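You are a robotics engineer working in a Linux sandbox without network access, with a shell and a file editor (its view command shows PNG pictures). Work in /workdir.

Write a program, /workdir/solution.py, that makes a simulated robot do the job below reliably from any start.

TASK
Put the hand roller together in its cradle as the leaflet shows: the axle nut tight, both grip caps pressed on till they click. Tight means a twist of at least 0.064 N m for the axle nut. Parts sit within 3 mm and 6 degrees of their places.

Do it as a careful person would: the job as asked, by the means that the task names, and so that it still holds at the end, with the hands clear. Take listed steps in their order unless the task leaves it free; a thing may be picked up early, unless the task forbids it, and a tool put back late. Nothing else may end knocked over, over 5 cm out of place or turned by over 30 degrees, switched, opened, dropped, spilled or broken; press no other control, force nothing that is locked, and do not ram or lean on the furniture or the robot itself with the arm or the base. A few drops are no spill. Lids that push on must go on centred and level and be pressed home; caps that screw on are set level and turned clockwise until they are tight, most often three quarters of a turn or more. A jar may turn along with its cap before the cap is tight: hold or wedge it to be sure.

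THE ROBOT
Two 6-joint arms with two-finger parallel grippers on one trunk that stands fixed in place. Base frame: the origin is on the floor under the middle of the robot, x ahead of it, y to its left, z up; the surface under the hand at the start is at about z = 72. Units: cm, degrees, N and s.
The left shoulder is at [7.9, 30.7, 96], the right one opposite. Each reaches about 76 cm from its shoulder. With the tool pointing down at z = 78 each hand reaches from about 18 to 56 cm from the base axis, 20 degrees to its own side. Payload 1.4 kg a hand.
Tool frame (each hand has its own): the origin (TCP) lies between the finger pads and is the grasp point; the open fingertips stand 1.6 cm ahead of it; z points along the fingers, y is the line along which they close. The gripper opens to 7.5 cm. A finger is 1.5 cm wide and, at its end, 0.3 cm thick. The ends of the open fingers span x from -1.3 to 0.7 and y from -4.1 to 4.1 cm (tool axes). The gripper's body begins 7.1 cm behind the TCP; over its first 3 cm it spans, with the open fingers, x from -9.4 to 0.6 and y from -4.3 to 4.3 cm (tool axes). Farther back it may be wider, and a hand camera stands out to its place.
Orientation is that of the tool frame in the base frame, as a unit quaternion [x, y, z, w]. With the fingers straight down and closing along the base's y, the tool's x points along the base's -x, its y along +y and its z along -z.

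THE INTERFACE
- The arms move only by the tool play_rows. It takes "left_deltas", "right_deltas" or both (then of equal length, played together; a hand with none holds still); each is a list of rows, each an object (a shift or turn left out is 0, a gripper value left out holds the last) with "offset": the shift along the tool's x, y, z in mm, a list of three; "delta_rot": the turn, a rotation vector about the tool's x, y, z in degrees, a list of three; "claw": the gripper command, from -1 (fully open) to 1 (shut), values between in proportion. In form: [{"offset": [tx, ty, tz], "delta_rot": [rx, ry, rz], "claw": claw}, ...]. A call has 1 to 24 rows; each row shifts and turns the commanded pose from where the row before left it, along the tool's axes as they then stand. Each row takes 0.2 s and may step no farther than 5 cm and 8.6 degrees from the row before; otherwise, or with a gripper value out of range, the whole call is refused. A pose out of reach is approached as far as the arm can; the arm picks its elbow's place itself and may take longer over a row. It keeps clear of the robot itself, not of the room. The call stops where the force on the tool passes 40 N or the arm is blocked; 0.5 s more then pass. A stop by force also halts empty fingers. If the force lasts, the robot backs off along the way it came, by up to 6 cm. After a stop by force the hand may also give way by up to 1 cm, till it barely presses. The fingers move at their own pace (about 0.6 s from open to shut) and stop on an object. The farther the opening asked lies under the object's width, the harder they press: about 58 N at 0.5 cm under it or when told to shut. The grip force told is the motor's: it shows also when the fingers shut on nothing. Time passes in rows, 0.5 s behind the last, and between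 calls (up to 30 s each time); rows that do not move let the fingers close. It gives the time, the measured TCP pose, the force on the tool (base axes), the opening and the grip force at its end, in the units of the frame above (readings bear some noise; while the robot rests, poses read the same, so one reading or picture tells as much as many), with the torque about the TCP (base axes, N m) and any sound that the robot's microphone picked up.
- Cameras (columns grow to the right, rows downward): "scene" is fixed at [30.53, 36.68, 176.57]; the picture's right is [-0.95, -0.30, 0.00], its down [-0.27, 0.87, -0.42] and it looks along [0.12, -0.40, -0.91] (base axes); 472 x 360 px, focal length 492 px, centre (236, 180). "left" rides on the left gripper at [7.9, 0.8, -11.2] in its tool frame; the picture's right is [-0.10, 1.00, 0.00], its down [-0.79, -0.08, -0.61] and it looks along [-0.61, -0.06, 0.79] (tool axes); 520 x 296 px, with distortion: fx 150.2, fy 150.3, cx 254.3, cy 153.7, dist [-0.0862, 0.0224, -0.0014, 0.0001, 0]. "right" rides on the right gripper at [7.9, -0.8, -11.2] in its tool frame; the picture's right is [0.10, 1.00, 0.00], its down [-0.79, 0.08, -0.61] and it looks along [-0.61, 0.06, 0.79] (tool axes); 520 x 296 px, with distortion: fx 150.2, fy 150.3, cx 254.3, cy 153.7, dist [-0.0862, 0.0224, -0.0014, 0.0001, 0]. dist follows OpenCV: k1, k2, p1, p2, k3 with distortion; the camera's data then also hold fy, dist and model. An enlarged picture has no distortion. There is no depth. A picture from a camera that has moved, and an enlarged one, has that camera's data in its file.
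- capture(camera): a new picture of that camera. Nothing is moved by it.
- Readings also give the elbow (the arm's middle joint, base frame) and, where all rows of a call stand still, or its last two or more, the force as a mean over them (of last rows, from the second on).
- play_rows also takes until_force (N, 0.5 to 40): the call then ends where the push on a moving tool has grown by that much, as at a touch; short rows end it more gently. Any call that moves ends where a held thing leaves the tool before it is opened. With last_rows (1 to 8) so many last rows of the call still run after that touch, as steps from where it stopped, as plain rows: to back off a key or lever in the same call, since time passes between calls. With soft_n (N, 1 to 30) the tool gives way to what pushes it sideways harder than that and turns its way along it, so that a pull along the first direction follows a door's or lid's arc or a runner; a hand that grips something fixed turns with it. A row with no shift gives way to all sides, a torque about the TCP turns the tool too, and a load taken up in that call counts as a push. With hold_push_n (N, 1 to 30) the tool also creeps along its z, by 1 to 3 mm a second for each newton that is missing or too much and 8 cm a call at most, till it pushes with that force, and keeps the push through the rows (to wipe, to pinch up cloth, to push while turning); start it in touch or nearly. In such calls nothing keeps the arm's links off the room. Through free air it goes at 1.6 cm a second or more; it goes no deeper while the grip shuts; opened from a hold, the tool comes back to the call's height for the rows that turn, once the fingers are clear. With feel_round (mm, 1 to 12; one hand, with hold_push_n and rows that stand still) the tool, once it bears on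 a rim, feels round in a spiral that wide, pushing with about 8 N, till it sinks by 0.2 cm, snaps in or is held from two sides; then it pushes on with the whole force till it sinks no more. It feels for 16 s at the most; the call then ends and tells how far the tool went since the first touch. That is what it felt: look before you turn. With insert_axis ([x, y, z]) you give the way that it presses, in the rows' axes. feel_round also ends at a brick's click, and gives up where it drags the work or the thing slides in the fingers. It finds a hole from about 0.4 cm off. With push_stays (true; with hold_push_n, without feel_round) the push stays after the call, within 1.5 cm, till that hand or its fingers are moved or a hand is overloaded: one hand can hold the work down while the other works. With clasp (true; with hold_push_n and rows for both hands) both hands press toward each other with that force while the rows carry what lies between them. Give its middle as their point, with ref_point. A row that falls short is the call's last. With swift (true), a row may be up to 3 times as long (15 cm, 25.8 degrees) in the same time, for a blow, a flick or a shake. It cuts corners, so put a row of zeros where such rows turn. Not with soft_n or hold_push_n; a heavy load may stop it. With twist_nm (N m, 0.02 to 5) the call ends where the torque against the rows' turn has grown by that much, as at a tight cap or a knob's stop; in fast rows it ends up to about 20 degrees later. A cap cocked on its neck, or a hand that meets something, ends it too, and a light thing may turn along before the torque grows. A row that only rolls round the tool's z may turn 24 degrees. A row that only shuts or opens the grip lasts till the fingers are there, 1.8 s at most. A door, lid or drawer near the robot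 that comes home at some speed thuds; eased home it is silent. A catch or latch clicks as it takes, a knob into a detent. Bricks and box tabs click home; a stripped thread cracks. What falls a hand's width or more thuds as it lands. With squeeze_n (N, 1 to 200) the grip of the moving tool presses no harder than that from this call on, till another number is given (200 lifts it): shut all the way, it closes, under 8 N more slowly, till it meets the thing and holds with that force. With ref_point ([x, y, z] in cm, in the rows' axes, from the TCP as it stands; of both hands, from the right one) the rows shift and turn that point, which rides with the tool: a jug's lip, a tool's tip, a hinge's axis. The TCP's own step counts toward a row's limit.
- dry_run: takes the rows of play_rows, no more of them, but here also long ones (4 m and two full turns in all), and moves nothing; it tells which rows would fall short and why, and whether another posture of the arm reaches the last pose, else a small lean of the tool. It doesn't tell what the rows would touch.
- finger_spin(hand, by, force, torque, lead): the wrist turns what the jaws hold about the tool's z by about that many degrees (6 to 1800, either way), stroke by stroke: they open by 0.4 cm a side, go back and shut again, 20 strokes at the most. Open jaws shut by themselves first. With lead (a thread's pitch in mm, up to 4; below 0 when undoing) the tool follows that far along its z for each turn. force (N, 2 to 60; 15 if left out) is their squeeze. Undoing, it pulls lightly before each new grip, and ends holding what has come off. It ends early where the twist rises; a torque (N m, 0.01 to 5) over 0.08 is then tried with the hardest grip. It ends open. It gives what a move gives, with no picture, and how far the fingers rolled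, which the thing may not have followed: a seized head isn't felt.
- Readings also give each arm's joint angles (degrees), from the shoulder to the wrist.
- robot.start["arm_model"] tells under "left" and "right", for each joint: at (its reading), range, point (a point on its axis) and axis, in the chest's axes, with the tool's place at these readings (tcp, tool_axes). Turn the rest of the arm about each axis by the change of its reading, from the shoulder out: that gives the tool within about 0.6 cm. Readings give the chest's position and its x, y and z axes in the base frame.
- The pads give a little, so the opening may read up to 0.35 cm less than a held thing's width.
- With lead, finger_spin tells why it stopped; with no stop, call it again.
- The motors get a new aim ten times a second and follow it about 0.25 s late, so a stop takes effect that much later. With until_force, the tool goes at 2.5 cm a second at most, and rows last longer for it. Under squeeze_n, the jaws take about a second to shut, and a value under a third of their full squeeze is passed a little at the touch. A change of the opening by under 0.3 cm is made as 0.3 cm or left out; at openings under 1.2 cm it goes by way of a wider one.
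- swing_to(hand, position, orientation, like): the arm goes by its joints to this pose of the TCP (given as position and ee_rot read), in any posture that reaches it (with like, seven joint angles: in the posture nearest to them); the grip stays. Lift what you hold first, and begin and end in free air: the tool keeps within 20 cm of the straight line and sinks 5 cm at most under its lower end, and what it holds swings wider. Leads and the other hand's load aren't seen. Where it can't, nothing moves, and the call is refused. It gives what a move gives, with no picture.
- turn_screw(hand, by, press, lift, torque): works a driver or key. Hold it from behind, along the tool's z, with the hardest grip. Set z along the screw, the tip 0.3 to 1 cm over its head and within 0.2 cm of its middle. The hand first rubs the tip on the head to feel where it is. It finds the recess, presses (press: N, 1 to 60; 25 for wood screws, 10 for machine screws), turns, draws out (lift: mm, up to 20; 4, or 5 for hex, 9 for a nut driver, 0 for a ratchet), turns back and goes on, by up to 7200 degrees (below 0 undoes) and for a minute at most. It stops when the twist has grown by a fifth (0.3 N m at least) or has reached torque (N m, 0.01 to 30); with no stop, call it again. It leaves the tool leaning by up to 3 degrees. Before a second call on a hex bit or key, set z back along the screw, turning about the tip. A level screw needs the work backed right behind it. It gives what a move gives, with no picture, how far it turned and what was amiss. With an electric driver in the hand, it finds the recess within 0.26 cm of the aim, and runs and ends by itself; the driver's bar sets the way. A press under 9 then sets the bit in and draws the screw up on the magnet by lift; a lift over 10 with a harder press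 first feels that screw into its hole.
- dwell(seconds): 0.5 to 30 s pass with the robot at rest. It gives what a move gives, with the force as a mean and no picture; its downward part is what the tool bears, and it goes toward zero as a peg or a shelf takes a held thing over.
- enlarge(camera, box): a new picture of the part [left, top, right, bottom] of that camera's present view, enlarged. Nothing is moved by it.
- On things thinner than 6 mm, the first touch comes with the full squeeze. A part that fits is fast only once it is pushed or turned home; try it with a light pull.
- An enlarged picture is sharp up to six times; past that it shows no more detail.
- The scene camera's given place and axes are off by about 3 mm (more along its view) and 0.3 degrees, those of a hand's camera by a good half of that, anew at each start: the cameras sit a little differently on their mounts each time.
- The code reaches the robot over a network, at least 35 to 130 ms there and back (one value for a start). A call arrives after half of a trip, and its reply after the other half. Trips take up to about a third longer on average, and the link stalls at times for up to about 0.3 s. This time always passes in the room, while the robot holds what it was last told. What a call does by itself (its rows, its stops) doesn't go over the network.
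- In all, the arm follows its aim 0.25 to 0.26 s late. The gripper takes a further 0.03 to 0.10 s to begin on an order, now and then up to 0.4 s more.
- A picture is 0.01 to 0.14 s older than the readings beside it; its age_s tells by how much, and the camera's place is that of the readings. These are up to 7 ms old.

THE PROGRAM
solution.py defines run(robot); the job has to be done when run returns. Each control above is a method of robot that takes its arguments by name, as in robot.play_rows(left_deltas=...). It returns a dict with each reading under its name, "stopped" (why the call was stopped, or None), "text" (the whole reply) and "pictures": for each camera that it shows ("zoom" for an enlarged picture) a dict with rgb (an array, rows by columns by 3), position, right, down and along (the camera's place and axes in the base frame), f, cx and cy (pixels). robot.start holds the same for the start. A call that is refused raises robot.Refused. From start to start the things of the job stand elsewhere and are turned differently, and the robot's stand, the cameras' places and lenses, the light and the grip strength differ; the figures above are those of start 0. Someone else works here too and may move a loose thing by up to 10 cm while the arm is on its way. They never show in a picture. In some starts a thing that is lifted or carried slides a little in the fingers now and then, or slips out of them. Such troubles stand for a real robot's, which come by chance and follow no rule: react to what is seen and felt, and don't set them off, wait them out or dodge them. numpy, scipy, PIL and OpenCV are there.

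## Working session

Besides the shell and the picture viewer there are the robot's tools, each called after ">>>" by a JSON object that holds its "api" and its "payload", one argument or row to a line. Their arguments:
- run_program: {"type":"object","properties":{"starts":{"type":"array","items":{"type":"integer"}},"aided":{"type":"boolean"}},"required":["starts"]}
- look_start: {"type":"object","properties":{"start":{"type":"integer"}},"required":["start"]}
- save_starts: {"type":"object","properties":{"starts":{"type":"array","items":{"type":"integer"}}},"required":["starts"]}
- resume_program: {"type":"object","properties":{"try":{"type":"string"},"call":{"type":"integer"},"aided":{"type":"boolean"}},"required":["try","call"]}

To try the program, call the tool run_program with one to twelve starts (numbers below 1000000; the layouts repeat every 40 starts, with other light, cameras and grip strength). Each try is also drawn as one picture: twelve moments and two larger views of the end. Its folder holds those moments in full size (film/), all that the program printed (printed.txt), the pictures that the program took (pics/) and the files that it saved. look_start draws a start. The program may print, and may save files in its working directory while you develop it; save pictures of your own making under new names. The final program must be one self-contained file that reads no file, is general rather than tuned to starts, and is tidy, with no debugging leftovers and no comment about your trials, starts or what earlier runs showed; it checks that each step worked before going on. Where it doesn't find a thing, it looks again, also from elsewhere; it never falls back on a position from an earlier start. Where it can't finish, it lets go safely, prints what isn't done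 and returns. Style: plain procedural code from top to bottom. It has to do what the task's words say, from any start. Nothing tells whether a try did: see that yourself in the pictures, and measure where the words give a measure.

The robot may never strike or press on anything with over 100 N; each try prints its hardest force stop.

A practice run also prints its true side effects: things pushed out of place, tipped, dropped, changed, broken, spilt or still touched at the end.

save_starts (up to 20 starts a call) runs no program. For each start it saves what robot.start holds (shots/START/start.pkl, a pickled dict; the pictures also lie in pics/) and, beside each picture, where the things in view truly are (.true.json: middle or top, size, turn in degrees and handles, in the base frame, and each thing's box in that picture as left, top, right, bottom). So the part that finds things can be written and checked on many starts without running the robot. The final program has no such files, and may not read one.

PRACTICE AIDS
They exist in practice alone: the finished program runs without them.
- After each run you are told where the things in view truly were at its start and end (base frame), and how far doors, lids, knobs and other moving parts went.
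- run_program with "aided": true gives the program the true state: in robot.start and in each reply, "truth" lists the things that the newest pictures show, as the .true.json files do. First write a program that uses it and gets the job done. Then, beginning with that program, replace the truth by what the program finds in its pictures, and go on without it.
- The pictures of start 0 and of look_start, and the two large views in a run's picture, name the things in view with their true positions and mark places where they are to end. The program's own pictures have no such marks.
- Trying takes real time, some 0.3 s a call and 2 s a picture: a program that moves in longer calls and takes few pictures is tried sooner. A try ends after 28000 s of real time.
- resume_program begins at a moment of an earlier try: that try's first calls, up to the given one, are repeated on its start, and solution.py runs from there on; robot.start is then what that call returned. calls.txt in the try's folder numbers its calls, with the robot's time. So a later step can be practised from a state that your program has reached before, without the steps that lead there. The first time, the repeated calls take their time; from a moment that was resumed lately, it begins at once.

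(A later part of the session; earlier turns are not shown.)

>>> {"api": "run_program", "payload": {
  "starts": [0]
}}

```text
start 0: the program ran to its end; ended at 2 s after 11 calls; force stops 0; side effects: none; picture: runs/003_start0/film.png
truly, at the start (base frame, cm): nylon bush middle [53.5, 6.0, 73.3], turned 41.0 degrees; roller core middle [40.7, 21.5, 76.1], turned 45.0 degrees; rubber sleeve middle [47.7, -2.5, 76.1], turned 124.0 degrees; nylon bush middle [56.0, 27.0, 73.3], turned 90.0 degrees; wooden grip middle [50.3, -21.5, 73.7], turned -63.0 degrees; side arm middle [38.5, 9.7, 74.3], turned -117.0 degrees; axle nut middle [40.7, -32.5, 73.1], turned 5.0 degrees; grip cap middle [40.9, -14.3, 73.2], turned 121.0 degrees; grip cap middle [48.6, -29.5, 73.2], turned -132.0 degrees; project board middle [52.5, 3.0, 74.3], turned -90.0 degrees; roller frame middle [58.0, 1.3, 77.7], turned -90.0 degrees
truly, at the end (base frame, cm): nylon bush middle [53.5, 6.0, 73.3], turned 41.0 degrees; roller core middle [40.7, 21.5, 76.1], turned 45.0 degrees; rubber sleeve middle [47.7, -2.5, 76.1], turned 124.0 degrees; nylon bush middle [56.0, 27.0, 73.3], turned 90.0 degrees; wooden grip middle [50.3, -21.5, 73.7], turned -63.0 degrees; side arm middle [38.5, 9.7, 74.3], turned -117.0 degrees; axle nut middle [40.7, -32.5, 73.1], turned 5.0 degrees; grip cap middle [40.9, -14.3, 73.2], turned 121.0 degrees; grip cap middle [48.6, -29.5, 73.2], turned -132.0 degrees; project board middle [52.5, 3.0, 74.3], turned -90.0 degrees; roller frame middle [58.0, 1.3, 77.7], turned -90.0 degrees
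547, -0.2977,  0.    ]), 'down': array([-0.2706,  0.8679, -0.4166]), 'along': array([ 0.124 , -0.3977, -0.9091]), 'f': 2214.7, 'cx': 938.0, 'cy': 675.0, 'age_s': 0.054}
[60, 60, 150, 140] (360, 472, 3) {'position': array([ 30.53,  36.68, 176.57]), 'right': array([-0.9547, -0.2977,  0.    ]), 'down': array([-0.2706,  0.8679, -0.4166]), 'along': array([ 0.124 , -0.3977, -0.9091]), 'f': 2214.7, 'cx': 825.5, 'cy': 540.0, 'age_s': 0.043}
[0, 90, 80, 170] (360, 472, 3) {'position': array([ 30.53,  36.68, 176.57]), 'right': array([-0.9547, -0.2977,  0.    ]), 'down': array([-0.2706,  0.8679, -0.4166]), 'along': array([ 0.124 , -0.3977, -0.9091]), 'f': 2214.7, 'cx': 1062.0, 'cy': 405.0, 'age_s': 0.042}
[30, 130, 120, 220] (360, 472, 3) {'position': array([ 30.53,  36.68, 176.57]), 'right': array([-0.9547, -0.2977,  0.    ]), 'down': array([-0.2706,  0.8679, -0.4166]), 'along': array([ 0.124 , -0.3977, -0.9091]), 'f': 1968.6, 'cx': 880.0, 'cy': 200.0, 'age_s': 0.021}
[130, 150, 210, 245] (360, 472, 3) {'position': array([ 30.53,  36.68, 176.57]), 'right': array([-0.9547, -0.2977,  0.    ]), 'down': array([-0.2706,  0.8679, -0.4166]), 'along': array([ 0.124 , -0.3977, -0.9091]), 'f': 1865.0, 'cx': 486.1, 'cy': 113.7, 'age_s': 0.044}
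[190, 220, 280, 325] (360, 472, 3) {'position': array([ 30.53,  36.68, 176.57]), 'right': array([-0.9547, -0.2977,  0.    ]), 'down': array([-0.2706,  0.8679, -0.4166]), 'along': array([ 0.124 , -0.3977, -0.9091]), 'f': 1687.4, 'cx': 239.4, 'cy': -137.1, 'age_s': 0.033}
[200, 85, 300, 175] (360, 472, 3) {'position': array([ 30.53,  36.68, 176.57]), 'right': array([-0.9547, -0.2977,  0.    ]), 'down': array([-0.2706,  0.8679, -0.4166]), 'along': array([ 0.124 , -0.3977, -0.9091]), 'f': 1968.6, 'cx': 180.0, 'cy': 380.0, 'age_s': 0.022}
[110, 290, 160, 330] (360, 472, 3) {'position': array([ 30.53,  36.68, 176.57]), 'right': array([-0.9547, -0.2977,  0.    ]), 'down': array([-0.2706,  0.8679, -0.4166]), 'along': array([ 0.124 , -0.3977, -0.9091]), 'f': 4429.3, 'cx': 1145.0, 'cy': -990.0, 'age_s': 0.032}
[160, 165, 240, 240] (360, 472, 3) {'position': array([ 30.53,  36.68, 176.57]), 'right': array([-0.9547, -0.2977,  0.    ]), 'down': array([-0.2706,  0.8679, -0.4166]), 'along': array([ 0.124 , -0.3977, -0.9091]), 'f': 2362.3, 'cx': 408.8, 'cy': 72.0, 'age_s': 0.041}
4.80 times; it has an f, cx and cy of its own
dict_keys(['stopped', 'text', '4.80 times; it has an f, cx and cy of its own', 'pictures'])
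['Refused', '_answer', '_n', 'start']
```

```bash
cd /workdir; ls -R runs/003_start0; cat runs/003_start0/calls.txt; python3 - <<'EOF'
from PIL import Image
import glob
d='runs/003_start0/'
fs=[glob.glob(d+f'**/z{i}.png',recursive=True)[0] for i in range(11)]
def sheet(fs,out,cols=3):
    ims=[Image.open(f) for f in fs]
    w,h=ims[0].size
    rows=(len(ims)+cols-1)//cols
    S=Image.new('RGB',(w*cols,h*rows))
    for i,im in enumerate(ims): S.paste(im,((i%cols)*w,(i//cols)*h))
    S.save(out)
sheet(fs[:6],'pics/a.png'); sheet(fs[6:],'pics/b.png')
EOF
```

```text
runs/003_start0:
calls.txt
film
film.png
pics
printed.txt
solution.py
z0.png
z1.png
z10.png
z2.png
z3.png
z4.png
z5.png
z6.png
z7.png
z8.png
z9.png

runs/003_start0/film:
00_0s.png
01_0s.png
02_0s.png
03_0s.png
04_0s.png
05_0s.png
06_2s.png
07_2s.png
08_2s.png
09_2s.png
10_2s.png
11_2s.png

runs/003_start0/pics:
000_left.json
000_left.png
000_right.json
000_right.png
000_scene.json
000_scene.png
001_zoom.json
001_zoom.png
002_zoom.json
002_zoom.png
003_zoom.json
003_zoom.png
004_zoom.json
004_zoom.png
005_zoom.json
005_zoom.png
006_zoom.json
006_zoom.png
007_zoom.json
007_zoom.png
008_zoom.json
008_zoom.png
009_zoom.json
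009_zoom.png
010_zoom.json
010_zoom.png
011_zoom.json
011_zoom.png
1 0.1 s enlarge
2 0.3 s enlarge
3 0.5 s enlarge
4 0.7 s enlarge
5 0.8 s enlarge
6 1.0 s enlarge
7 1.2 s enlarge
8 1.4 s enlarge
9 1.6 s enlarge
10 1.8 s enlarge
11 2.0 s enlarge
```

View /workdir/pics/a.png

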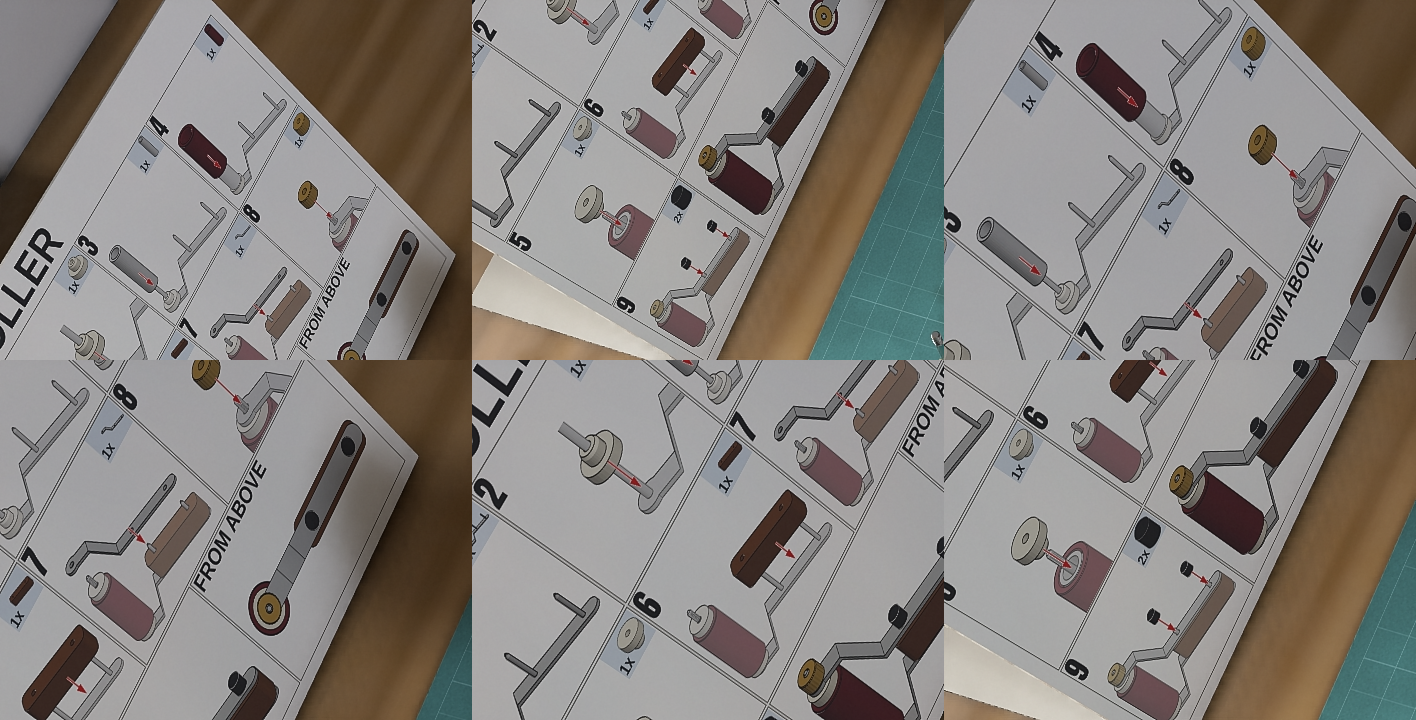

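View /workdir/pics/b.png

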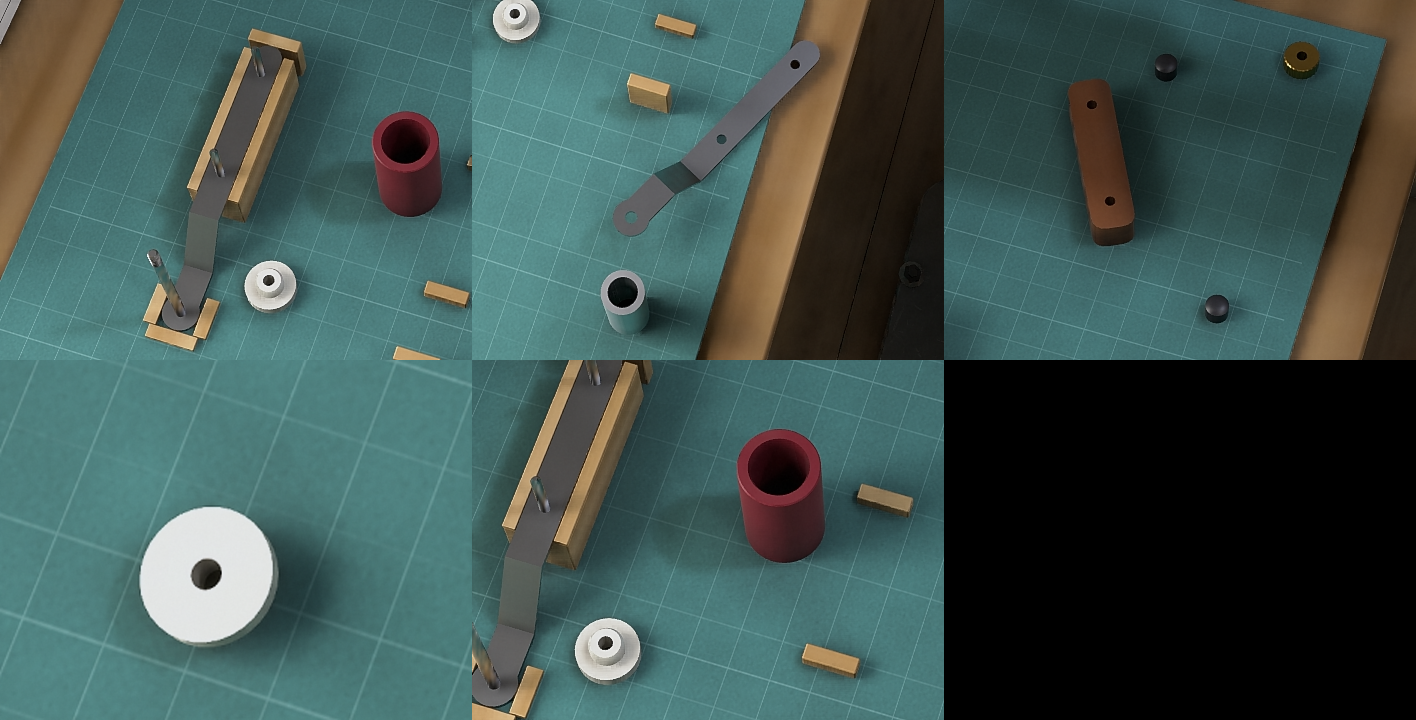

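```bash
mkdir -p /workdir/dev; cd /workdir/dev; cat > kin0.py <<'EOF'
import pickle, numpy as np
from scipy.spatial.transform import Rotation as Rot
np.set_printoptions(precision=3,suppress=True,linewidth=160)
for s in [0,1,2,5,8]:
    d=pickle.load(open(f'../shots/{s}/start.pkl','rb'))
    for h in ['left','right']:
        m=d['arm_model'][h]
        P=np.array(m['point']);A=np.array(m['axis']);tcp=np.array(m['tcp']);T=np.array(m['tool_axes'])
        dd=np.cross(A[4],A[5]); 
        if dd[2]>0: dd=-dd
        l3=(P[5]-P[4])@dd
        W=P[4]+l3*dd
        print(s,h,np.array(m['at']),'L1',np.linalg.norm(P[3]-P[1]).round(3),'L2',np.linalg.norm(P[4]-P[3]).round(3),'l3',l3.round(3),'tcp-W',T@(tcp-W),'P7-W',T@(P[6]-W), d['chest position'], np.array(d[h+'_position'])-tcp)
        c=d['pictures'][h]
        R=Rot.from_quat(d[h+'_ee_rot']).as_matrix()
        print('    cam',R.T@(c['position']-d[h+'_position']),R.T@c['right'],R.T@c['along'],c['f'],c['fy'],c['cx'],c['cy'],c['dist'])
EOF
python3 kin0.py; python3 - <<'EOF'
import json
for s in range(20):
    t={}
    for c in ['scene','left','right']:
        for th in json.load(open(f'/workdir/shots/{s}/pics/000_{c}.true.json'))['things']:
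            if th['name']=='nylon bush' and th['tilt']==180: print(s, th['centre'][0]+2, th['centre'][1]-25.7, end=' | ')
from PIL import Image
S=Image.new('RGB',(472*4,360*3))
for i,s in enumerate([2,3,4,5,6,8,9,11,13,14,16,17]):
    S.paste(Image.open(f'/workdir/shots/{s}/pics/000_scene.png'),((i%4)*472,(i//4)*360))
S.save('/workdir/pics/a.png')
EOF
```

```text
0 left [-20.71   6.13   0.   101.15  72.58  91.12 -20.59] L1 26.401 L2 25.227 l3 7.4 tcp-W [ 4.402 -0.006 16.632] P7-W [ 0.001 -0.004  3.53 ] [-0.01, -0.01, 95.99] [ 0.    0.02 96.02]
    cam [  7.967   0.729 -11.281] [-0.098  0.995 -0.003] [-0.611 -0.058  0.789] 150.2 150.3 254.3 153.7 [-0.086  0.022 -0.001  0.     0.   ]
0 right [ 3.02  9.76  0.   96.44 73.41 89.64  3.09] L1 26.4 L2 25.228 l3 7.397 tcp-W [ 4.401  0.001 16.635] P7-W [-0.006  0.004  3.533] [-0.01, -0.01, 95.99] [ 0.    0.02 96.  ]
    cam [  7.901  -0.715 -11.334] [ 0.098  0.995 -0.   ] [-0.61  0.06  0.79] 150.2 150.3 254.3 153.7 [-0.086  0.022 -0.001  0.     0.   ]
1 left [-34.33   4.91   0.   102.31  72.22  91.01 -34.19] L1 26.397 L2 25.222 l3 7.399 tcp-W [ 4.397  0.006 16.633] P7-W [ 0.002 -0.001  3.532] [0.02, -0.01, 96.0] [ 0.    0.02 96.  ]
    cam [  7.96    0.788 -11.271] [-0.098  0.995 -0.001] [-0.611 -0.06   0.79 ] 150.2 150.3 254.3 153.7 [-0.086  0.022 -0.001  0.     0.   ]
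1 right [28.11 10.78  0.   95.28 73.67 89.58 28.11] L1 26.397 L2 25.226 l3 7.398 tcp-W [ 4.402 -0.011 16.63 ] P7-W [ 0.003 -0.007  3.532] [0.02, -0.01, 96.0] [ 0.01  0.02 95.99]
    cam [  7.86   -0.727 -11.338] [0.098 0.995 0.001] [-0.611  0.06   0.789] 150.2 150.3 254.3 153.7 [-0.086  0.022 -0.001  0.     0.   ]
2 left [29.77 13.39  0.   92.08 74.28 89.5  29.61] L1 26.398 L2 25.22 l3 7.398 tcp-W [ 4.392 -0.003 16.635] P7-W [-0.003  0.001  3.532] [-0.01, -0.02, 96.01] [ 0.    0.   96.01]
    cam [  7.913   0.696 -11.278] [-0.096  0.995  0.   ] [-0.608 -0.059  0.791] 150.2 150.3 254.3 153.7 [-0.086  0.022 -0.001  0.     0.   ]
2 right [30.85 15.42  0.   89.51 74.75 89.56 30.86] L1 26.399 L2 25.222 l3 7.403 tcp-W [ 4.401  0.    16.635] P7-W [-0.001 -0.005  3.527] [-0.01, -0.02, 96.01] [ 0.   -0.02 96.  ]
    cam [  7.99   -0.729 -11.366] [ 0.098  0.995 -0.001] [-0.61   0.061  0.79 ] 150.2 150.3 254.3 153.7 [-0.086  0.022 -0.001  0.     0.   ]
5 left [42.89 14.38  0.   90.77 74.61 89.73 42.76] L1 26.398 L2 25.219 l3 7.396 tcp-W [ 4.389 -0.002 16.636] P7-W [-0.008 -0.006  3.534] [-0.01, -0.01, 96.01] [ 0.   -0.01 96.  ]
    cam [  7.902   0.804 -11.287] [-0.098  0.995 -0.001] [-0.608 -0.059  0.792] 150.2 150.3 254.3 153.7 [-0.086  0.022 -0.001  0.     0.   ]
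5 right [18.13 16.15  0.   88.44 74.3  90.33 18.1 ] L1 26.403 L2 25.225 l3 7.408 tcp-W [ 4.403 -0.001 16.627] P7-W [-0.002 -0.007  3.524] [-0.01, -0.01, 96.01] [ 0.01 -0.01 96.01]
    cam [  7.855  -0.79  -11.339] [ 0.098  0.995 -0.001] [-0.608  0.06   0.791] 150.2 150.3 254.3 153.7 [-0.086  0.022 -0.001  0.     0.   ]
8 left [-25.51   5.27   0.   101.74  73.21  91.01 -25.62] L1 26.401 L2 25.227 l3 7.405 tcp-W [ 4.402 -0.005 16.627] P7-W [-0.004  0.002  3.526] [0.0, -0.0, 96.02] [ 0.01  0.   95.99]
    cam [  7.835   0.763 -11.313] [-0.097  0.995 -0.   ] [-0.608 -0.059  0.792] 150.2 150.3 254.3 153.7 [-0.086  0.022 -0.001  0.     0.   ]
8 right [13.48  9.75  0.   91.02 78.96 89.54 13.49] L1 26.402 L2 25.227 l3 7.398 tcp-W [ 4.406  0.002 16.633] P7-W [0.002 0.    3.523] [0.0, -0.0, 96.02] [ 0.01  0.   96.  ]
    cam [  7.927  -0.849 -11.363] [ 0.098  0.995 -0.001] [-0.609  0.061  0.791] 150.2 150.3 254.3 153.7 [-0.086  0.022 -0.001  0.     0.   ]
0 58.0 1.3000000000000007 | 0 58.0 1.3000000000000007 | 0 58.0 1.3000000000000007 | 1 53.0 6.300000000000001 | 1 53.0 6.300000000000001 | 1 53.0 6.300000000000001 | 2 43.0 1.3000000000000007 | 2 43.0 1.3000000000000007 | 2 43.0 1.3000000000000007 | 3 63.0 1.3000000000000007 | 3 63.0 1.3000000000000007 | 3 63.0 1.3000000000000007 | 4 53.0 11.3 | 4 53.0 11.3 | 4 53.0 11.3 | 5 43.0 1.3000000000000007 | 5 43.0 1.3000000000000007 | 5 43.0 1.3000000000000007 | 6 63.0 -3.6999999999999993 | 6 63.0 -3.6999999999999993 | 6 63.0 -3.6999999999999993 | 7 58.0 11.3 | 7 58.0 11.3 | 7 58.0 11.3 | 9 63.0 -3.6999999999999993 | 9 63.0 -3.6999999999999993 | 9 63.0 -3.6999999999999993 | 10 48.0 -3.6999999999999993 | 10 48.0 -3.6999999999999993 | 10 48.0 -3.6999999999999993 | 11 58.0 6.300000000000001 | 11 58.0 6.300000000000001 | 11 58.0 6.300000000000001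 | 12 58.0 1.3000000000000007 | 12 58.0 1.3000000000000007 | 12 58.0 1.3000000000000007 | 13 53.0 -8.7 | 13 53.0 -8.7 | 13 53.0 -8.7 | 14 48.0 -3.6999999999999993 | 14 48.0 -3.6999999999999993 | 14 48.0 -3.6999999999999993 | 15 48.0 -3.6999999999999993 | 15 48.0 -3.6999999999999993 | 15 48.0 -3.6999999999999993 | 16 58.0 6.300000000000001 | 16 58.0 6.300000000000001 | 16 58.0 6.300000000000001 | 17 53.0 11.3 | 17 53.0 11.3 | 17 53.0 11.3 | 18 58.0 6.300000000000001 | 18 58.0 6.300000000000001 | 18 58.0 6.300000000000001 | 19 58.0 1.3000000000000007 | 19 58.0 1.3000000000000007 | 19 58.0 1.3000000000000007 | 
```

View /workdir/pics/a.png

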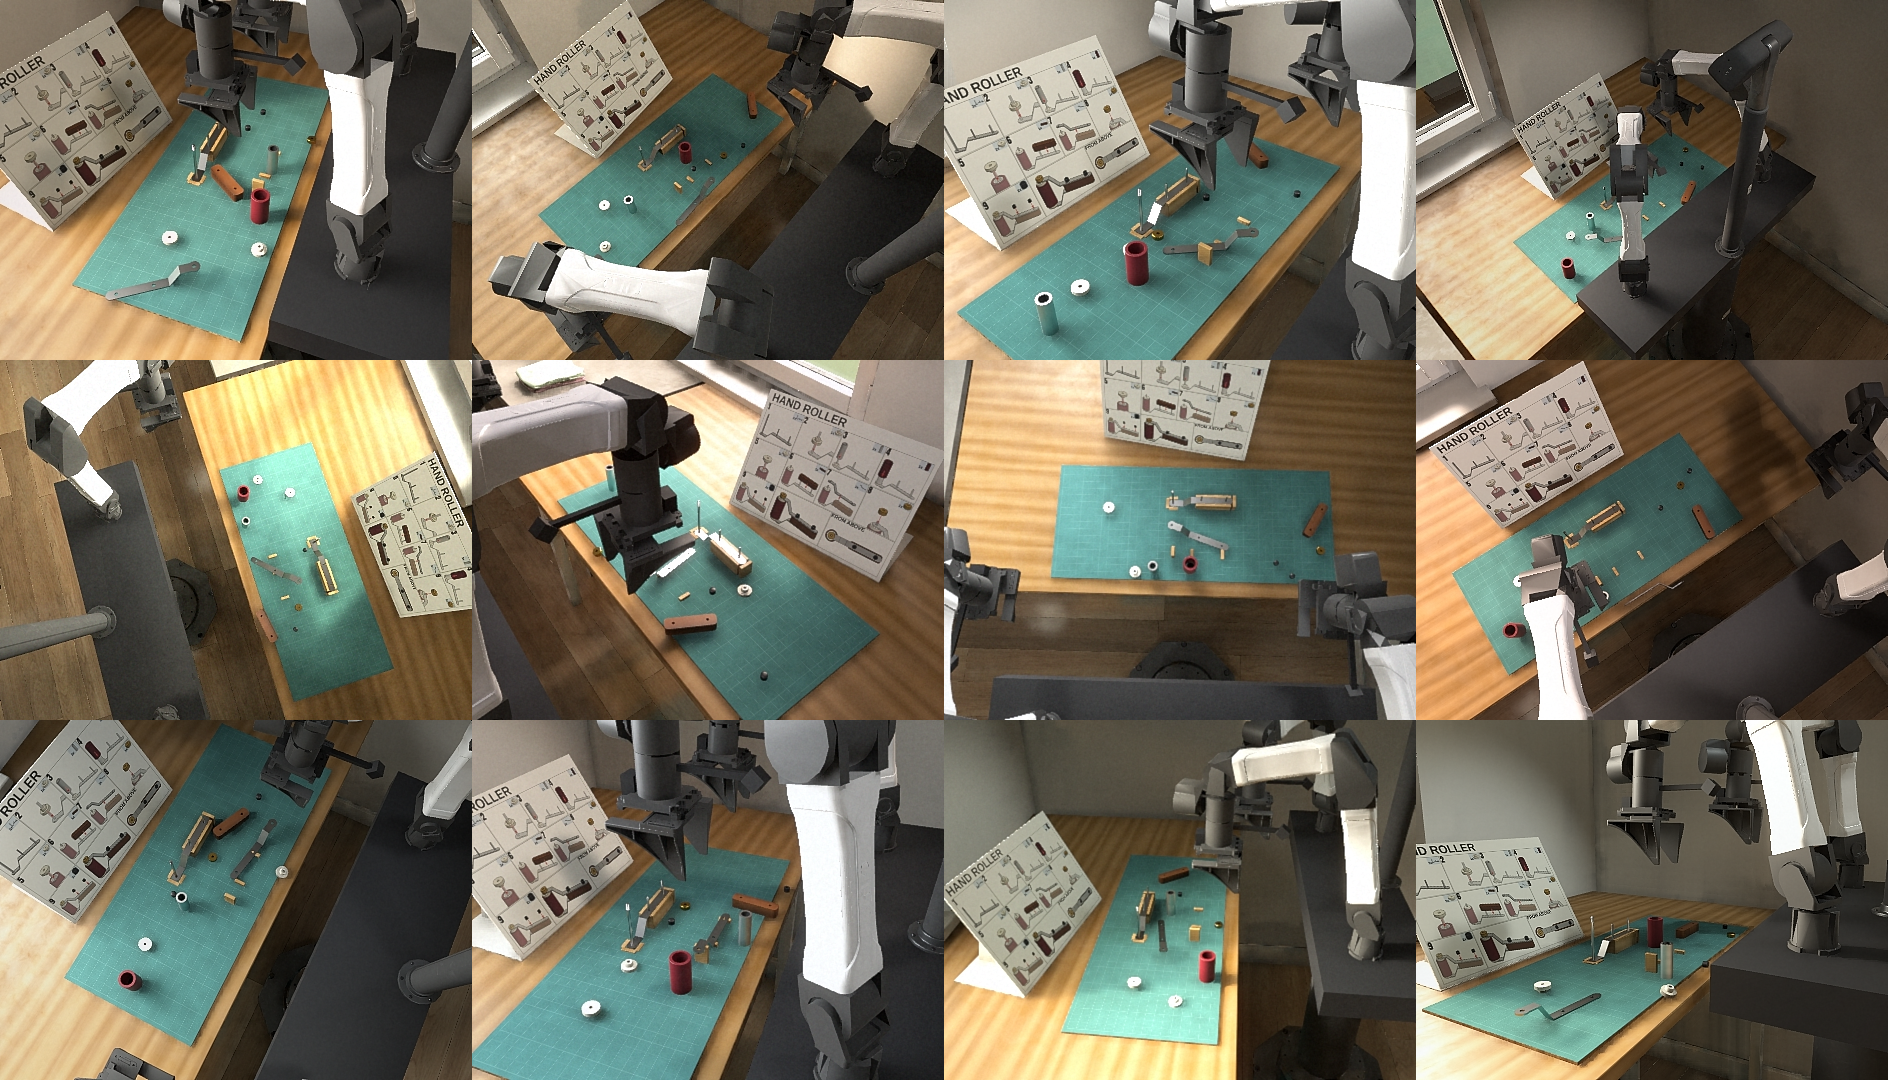

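```bash
cd /workdir/dev; cat > kin.py <<'EOF'
import numpy as np
from scipy.spatial.transform import Rotation as Rot
L1,L2,L3,TX,TZ=26.4,25.225,7.4,4.4,16.633
def ik(hand,p,R):
    """returns (yaw, shoulder, elbow, pitch, side, roll) in degrees, stretch margin"""
    base=np.array([6.,30. if hand=='left' else -30.,96.])
    W=p-TZ*R[:,2]-TX*R[:,0]-base
    a=np.arctan2(W[1],W[0]); r=np.array([np.cos(a),np.sin(a),0]); t=np.array([-np.sin(a),np.cos(a),0])
    z=R[:,2]
    side=np.arcsin(np.clip(z@t,-1,1)); phi=np.arctan2(z@r,z[2])%(2*np.pi)
    u=W@r-2-L3*np.sin(phi); v=W[2]-L3*np.cos(phi)
    D=np.hypot(u,v)
    c=np.clip((D*D-L1*L1-L2*L2)/(2*L1*L2),-1,1); e=np.arccos(c)
    q2=np.arctan2(u,v)-np.arctan2(L2*np.sin(e),L1+L2*np.cos(e))
    q4=np.degrees(e)+13.77; q2=np.degrees(q2); q5=np.degrees(phi)-q2-q4
    x0=r*np.cos(phi)-np.array([0,0,1.])*np.sin(phi)
    y0=np.cross(z,x0)
    roll=np.degrees(np.arctan2(R[:,0]@y0,R[:,0]@x0))
    return np.array([np.degrees(a),q2,q4,q5,np.degrees(side),roll]),L1+L2-D
def ok(hand,p,R,m=0.3):
    q,s=ik(hand,p,R)
    return s>m and abs(q[3])<87 and abs(q[4])<86 and abs(q[5])<116 and -88<q[1]<116 and q[2]<173
DOWN=np.array([[-1,0,0],[0,1,0],[0,0,-1.]])
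def pose(az,pitch,lean=0):
    # az: direction of the tool's -x; pitch>0: fingers point towards az (camera sinks)
    return (Rot.from_euler('z',az,degrees=True)*Rot.from_euler('x',lean,degrees=True)*Rot.from_euler('y',-pitch,degrees=True)).as_matrix()@DOWN
if __name__=='__main__':
    import pickle
    np.set_printoptions(precision=2,suppress=True,linewidth=160)
    for s in (0,8):
      d=pickle.load(open(f'../shots/{s}/start.pkl','rb'))
      for h in ['left','right']:
        print(ik(h,np.array(d[h+'_position']),Rot.from_quat(d[h+'_ee_rot']).as_matrix()),d[h+'_joint angles'])
    print(pose(0,30)[:,2])
    for fx in (43,48,53,58,63):
      for fy in (-8.7,-3.7,1.3,6.3,11.3):
        best=None
        for h in ('left','right'):
          for az in (90,-90):
            for lean in sorted(range(-40,41,2),key=abs):
              found=[(abs(pt),pt,dy) for pt in range(-60,66,5) for dy in (-2,0,2) if all(ok(h,np.array([fx,fy-3.7+dy,z]),pose(az,pt,lean)) for z in (77.5,81))]
              if found:
                c=(abs(lean),min(found),h,az,lean)
                if best is None or c<best: best=c
                break
        # round parts on the axle
        out=[]
        for h in ('left','right'):
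            b=np.array([6,30 if h=='left' else -30]); P=np.array([fx,fy+7.7])
            a0=np.degrees(np.arctan2(*(P-b)[::-1]))
            f=[pt for pt in range(0,90,1) if all(ok(h,np.array([*P,z]),pose(a0,pt)) for z in (75,84,88))]
            out.append((round(np.linalg.norm(P-b),1),f[0] if f else None))
        print(fx,fy,'grip:',best,'axle',out)
EOF
python3 kin.py
```

```text
(array([ 20.76,   6.23, 101.01,  72.71,   1.09,  20.64]), np.float64(14.244777758426807)) [-20.7, 6.1, 0.0, 101.2, 72.6, 91.1, -20.6]
(array([ 3.01,  9.78, 96.42, 73.44,  0.44,  3.13]), np.float64(12.84741555545925)) [3.0, 9.8, 0.0, 96.4, 73.4, 89.6, 3.1]
(array([ 25.52,   5.23, 101.79,  73.14,   0.97,  25.63]), np.float64(14.487673244565393)) [-25.5, 5.3, 0.0, 101.7, 73.2, 91.0, -25.6]
(array([13.51,  9.8 , 90.97, 79.  ,  0.42, 13.51]), np.float64(11.273693271416654)) [13.5, 9.7, 0.0, 91.0, 79.0, 89.5, 13.5]
[ 0.5   0.   -0.87]
43 -8.7 grip: (0, (0, 0, -2), 'right', -90, 0) axle [(np.float64(48.3), 5), (np.float64(47.0), 2)]
43 -3.7 grip: (0, (0, 0, -2), 'right', -90, 0) axle [(np.float64(45.2), 0), (np.float64(50.2), 10)]
43 1.3 grip: (0, (0, 0, -2), 'right', 90, 0) axle [(np.float64(42.5), 0), (np.float64(53.8), 18)]
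43 6.3 grip: (0, (0, 0, -2), 'left', -90, 0) axle [(np.float64(40.3), 0), (np.float64(57.5), 26)]
43 11.3 grip: (0, (0, 0, -2), 'left', -90, 0) axle [(np.float64(38.6), 0), (np.float64(61.4), 35)]
48 -8.7 grip: (0, (0, 0, -2), 'right', -90, 0) axle [(np.float64(52.2), 15), (np.float64(51.0), 12)]
48 -3.7 grip: (0, (0, 0, -2), 'right', -90, 0) axle [(np.float64(49.4), 8), (np.float64(54.0), 19)]
48 1.3 grip: (0, (0, 0, -2), 'right', 90, 0) axle [(np.float64(47.0), 2), (np.float64(57.3), 26)]
48 6.3 grip: (0, (0, 0, 2), 'left', -90, 0) axle [(np.float64(44.9), 0), (np.float64(60.8), 34)]
48 11.3 grip: (0, (0, 0, -2), 'left', -90, 0) axle [(np.float64(43.4), 0), (np.float64(64.5), 43)]
53 -8.7 grip: (0, (0, 0, -2), 'right', -90, 0) axle [(np.float64(56.3), 24), (np.float64(55.2), 21)]
53 -3.7 grip: (0, (0, 0, -2), 'right', -90, 0) axle [(np.float64(53.7), 18), (np.float64(58.0), 28)]
53 1.3 grip: (0, (0, 0, -2), 'right', -90, 0) axle [(np.float64(51.5), 13), (np.float64(61.1), 35)]
53 6.3 grip: (0, (0, 0, 2), 'left', 90, 0) axle [(np.float64(49.6), 9), (np.float64(64.4), 42)]
53 11.3 grip: (0, (0, 0, -2), 'left', 90, 0) axle [(np.float64(48.3), 5), (np.float64(67.9), 51)]
58 -8.7 grip: (0, (10, -10, -2), 'right', -90, 0) axle [(np.float64(60.5), 33), (np.float64(59.5), 31)]
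58 -3.7 grip: (0, (20, -20, -2), 'right', -90, 0) axle [(np.float64(58.1), 28), (np.float64(62.1), 37)]
58 1.3 grip: (0, (30, -30, -2), 'right', -90, 0) axle [(np.float64(56.1), 23), (np.float64(65.0), 44)]
58 6.3 grip: (0, (30, -30, 0), 'left', 90, 0) axle [(np.float64(54.4), 20), (np.float64(68.1), 51)]
58 11.3 grip: (0, (20, -20, 0), 'left', 90, 0) axle [(np.float64(53.2), 17), (np.float64(71.4), 61)]
63 -8.7 grip: (8, (65, 65, 2), 'right', 90, -8) axle [(np.float64(64.9), 43), (np.float64(64.0), 41)]
63 -3.7 grip: (8, (60, 60, 0), 'right', 90, -8) axle [(np.float64(62.6), 38), (np.float64(66.4), 47)]
63 1.3 grip: (8, (65, 65, -2), 'right', 90, -8) axle [(np.float64(60.7), 34), (np.float64(69.1), 54)]
63 6.3 grip: (8, (65, 65, 0), 'left', -90, 8) axle [(np.float64(59.2), 30), (np.float64(72.0), 63)]
63 11.3 grip: (8, (60, 60, 0), 'left', -90, 8) axle [(np.float64(58.1), 28), (np.float64(75.2), None)]
```

```bash
cd /workdir; cat > solution.py <<'EOF'
import sys, time, os
import numpy as np
from scipy.spatial.transform import Rotation as Rot
np.set_printoptions(precision=2,suppress=True,linewidth=160)
DOWN=np.array([[-1,0,0],[0,1,0],[0,0,-1.]])
def pose(az,pitch,lean=0):
    return (Rot.from_euler('z',az,degrees=True)*Rot.from_euler('x',lean,degrees=True)*Rot.from_euler('y',-pitch,degrees=True)).as_matrix()@DOWN
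def rd(r,h): return np.array(r[h+'_position']),Rot.from_quat(r[h+'_ee_rot']).as_matrix()
def rows(p0,R0,p1,R1,step=3.,ang=7.):
    rv=Rot.from_matrix(R0.T@R1).as_rotvec(degrees=True)
    n=int(max(1,np.ceil(np.linalg.norm(p1-p0)/step),np.ceil(np.linalg.norm(rv)/ang)))
    out=[];R=R0
    for i in range(n):
        out.append({'offset':list(R.T@(p1-p0)*10/n),'delta_rot':list(rv/n)})
        R=R@Rot.from_rotvec(rv/n,degrees=True).as_matrix()
    return out
def run(robot):
    print(os.getcwd(), os.path.exists('/workdir/dev/kin.py'))
    h='left'
    def show(tag,r,p,R):
        pm,Rm=rd(r,h)
        print(tag,'t',r['time'],'err mm',(pm-p)*10,'deg',Rot.from_matrix(Rm@R.T).as_rotvec(degrees=True),'F',r[h+'_contact_force'],r['stopped'],list(r['pictures']))
    p,R=rd(robot.start,h)
    p1,R1=np.array([48,22,86.]),pose(-25,10)
    r=robot.play_rows(left_deltas=rows(p,R,p1,R1)); print(r['text']); p,R=p1,R1
    show('move',r,p,R)
    for i in range(2):
        r=robot.play_rows(left_deltas=[{}]); show('zero',r,p,R)
    r=robot.dwell(seconds=1); show('dwell',r,p,R)
    for d in [(1,0,0)]*5+[(-1,0,0)]*8+[(0,1,0)]*6+[(0,-1,0)]*8+[(0,0,1)]*6+[(0,0,-1)]*8:
        p1=p+np.array(d)*0.1
        r=robot.play_rows(left_deltas=rows(p,R,p1,R)); p=p1
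        pm,_=rd(r,h)
        show(str(d)+str(pm),r,p,R)
    for d in [(10,0,0),(-10,0,0),(0,10,0),(0,-10,0),(0,0,10),(0,0,-10)]:
        p1=p+np.array(d)*0.1
        r=robot.play_rows(left_deltas=rows(p,R,p1,R)); p=p1
        show(str(d),r,p,R)
    r=robot.capture(camera='left'); print(r['text'])
    r=robot.enlarge(camera='left',box=[130,80,390,228]); print(r['text'])
    print(robot.dry_run(left_deltas=rows(p,R,p+[15,0,0],R,step=5))['text'])
EOF
```

```text
(no output)
```

>>> {"api": "run_program", "payload": {
  "starts": [0]
}}

```text
start 0: the program ran to its end; ended at 44 s after 54 calls; force stops 0; side effects: none; picture: runs/004_start0/film.png
truly, at the start (base frame, cm): nylon bush middle [53.5, 6.0, 73.3], turned 41.0 degrees; roller core middle [40.7, 21.5, 76.1], turned 45.0 degrees; rubber sleeve middle [47.7, -2.5, 76.1], turned 124.0 degrees; nylon bush middle [56.0, 27.0, 73.3], turned 90.0 degrees; wooden grip middle [50.3, -21.5, 73.7], turned -63.0 degrees; side arm middle [38.5, 9.7, 74.3], turned -117.0 degrees; axle nut middle [40.7, -32.5, 73.1], turned 5.0 degrees; grip cap middle [40.9, -14.3, 73.2], turned 121.0 degrees; grip cap middle [48.6, -29.5, 73.2], turned -132.0 degrees; project board middle [52.5, 3.0, 74.3], turned -90.0 degrees; roller frame middle [58.0, 1.3, 77.7], turned -90.0 degrees
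truly, at the end (base frame, cm): nylon bush middle [53.5, 6.0, 73.3], turned 41.0 degrees; roller core middle [40.7, 21.5, 76.1], turned 45.0 degrees; rubber sleeve middle [47.7, -2.5, 76.1], turned 124.0 degrees; nylon bush middle [56.0, 27.0, 73.3], turned 90.0 degrees; wooden grip middle [50.3, -21.5, 73.7], turned -63.0 degrees; side arm middle [38.5, 9.7, 74.3], turned -117.0 degrees; axle nut middle [40.7, -32.5, 73.1], turned 5.0 degrees; grip cap middle [40.9, -14.3, 73.2], turned 121.0 degrees; grip cap middle [48.6, -29.5, 73.2], turned -132.0 degrees; project board middle [52.5, 3.0, 74.3], turned -90.0 degrees; roller frame middle [58.0, 1.3, 77.7], turned -90.0 degrees
3 err mm [-0.5  2.2 -1. ] deg [ 0.24  0.08 -0.02] F [1.9, 0.5, 1.8] None []
(0, 0, 1)[47.64 21.94 85.93] t 28.1 err mm [-0.6  1.4 -1.7] deg [ 0.24  0.08 -0.02] F [-0.9, 0.9, 0.1] None []
(0, 0, 1)[47.72 21.98 86.04] t 28.9 err mm [ 0.2  1.8 -1.6] deg [ 0.21 -0.04 -0.04] F [-4.5, 0.9, -2.0] None []
(0, 0, 1)[47.68 21.97 86.06] t 29.7 err mm [-0.2  1.7 -2.4] deg [ 0.24  0.08 -0.02] F [-0.5, 0.8, -0.2] None []
(0, 0, 1)[47.62 21.97 86.07] t 30.4 err mm [-0.8  1.7 -3.3] deg [ 0.27  0.19 -0.13] F [-0.4, 0.8, -0.8] None []
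(0, 0, 1)[47.57 21.93 86.11] t 31.2 err mm [-1.3  1.3 -3.9] deg [ 0.3   0.3  -0.13] F [0.1, 1.0, -1.6] None []
(0, 0, 1)[47.62 21.94 86.15] t 32.0 err mm [-0.8  1.4 -4.5] deg [ 0.3   0.3  -0.13] F [-0.6, 1.2, -1.3] None []
(0, 0, -1)[47.62 21.94 86.16] t 32.8 err mm [-0.8  1.4 -3.4] deg [ 0.3   0.3  -0.13] F [0.3, 1.3, -1.0] None []
(0, 0, -1)[47.63 21.97 86.16] t 33.6 err mm [-0.7  1.7 -2.4] deg [ 0.16  0.21 -0.14] F [0.9, -0.4, 0.0] None []
(0, 0, -1)[47.64 21.94 86.14] t 34.4 err mm [-0.6  1.4 -1.6] deg [ 0.16  0.21 -0.14] F [0.5, -0.6, 0.9] None []
(0, 0, -1)[47.73 21.93 86.18] t 35.2 err mm [ 0.3  1.3 -0.2] deg [ 0.25  0.08 -0.13] F [1.6, -0.7, 0.9] None []
(0, 0, -1)[47.73 21.9  86.11] t 36.0 err mm [0.3 1.  0.1] deg [ 0.22 -0.04 -0.15] F [1.4, 0.0, 0.6] None []
(0, 0, -1)[47.73 21.9  86.11] t 36.8 err mm [0.3 1.  1.1] deg [ 0.22 -0.04 -0.15] F [1.2, 0.7, 0.1] None []
(0, 0, -1)[47.77 21.87 86.08] t 37.6 err mm [0.7 0.7 1.8] deg [ 0.19 -0.15 -0.04] F [0.3, -0.2, 0.4] None []
(0, 0, -1)[47.67 21.92 85.9 ] t 38.4 err mm [-0.3  1.2  1. ] deg [ 0.19 -0.15 -0.04] F [1.9, 0.0, 0.6] None []
(10, 0, 0) t 39.2 err mm [-1.3 -0.4  2.4] deg [ 0.11 -0.49 -0.03] F [-5.2, 1.2, -0.2] None []
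(-10, 0, 0) t 40.0 err mm [-2.1  0.9 -3.4] deg [ 0.37  0.63 -0.14] F [5.2, -0.7, -0.5] None []
(0, 10, 0) t 40.8 err mm [-2.8 -2.5 -3.4] deg [ 0.41  0.27 -0.12] F [3.5, -0.7, -0.5] None []
(0, -10, 0) t 41.6 err mm [-2.8  1.5 -2.6] deg [ 0.38  0.17 -0.01] F [-1.2, 0.5, -0.7] None []
(0, 0, 10) t 42.4 err mm [-2.3  1.  -5.6] deg [ 0.31  0.41 -0.02] F [0.7, 0.4, -1.7] None []
(0, 0, -10) t 43.2 err mm [0.4 0.2 0.8] deg [ 0.14 -0.38 -0.03] F [2.1, -0.3, 0.0] None []
taken
1.85 times; it has an f, cx and cy of its own
left hand would fall short: row 2, 3 (row 2: the arm can't take that pose from this posture; short by 0.9 cm and 0.0 degrees; no clear posture reaches the last pose from here; it does with the tool turned by [10.0, -28.0, 4.0] degrees about the base axes)
```

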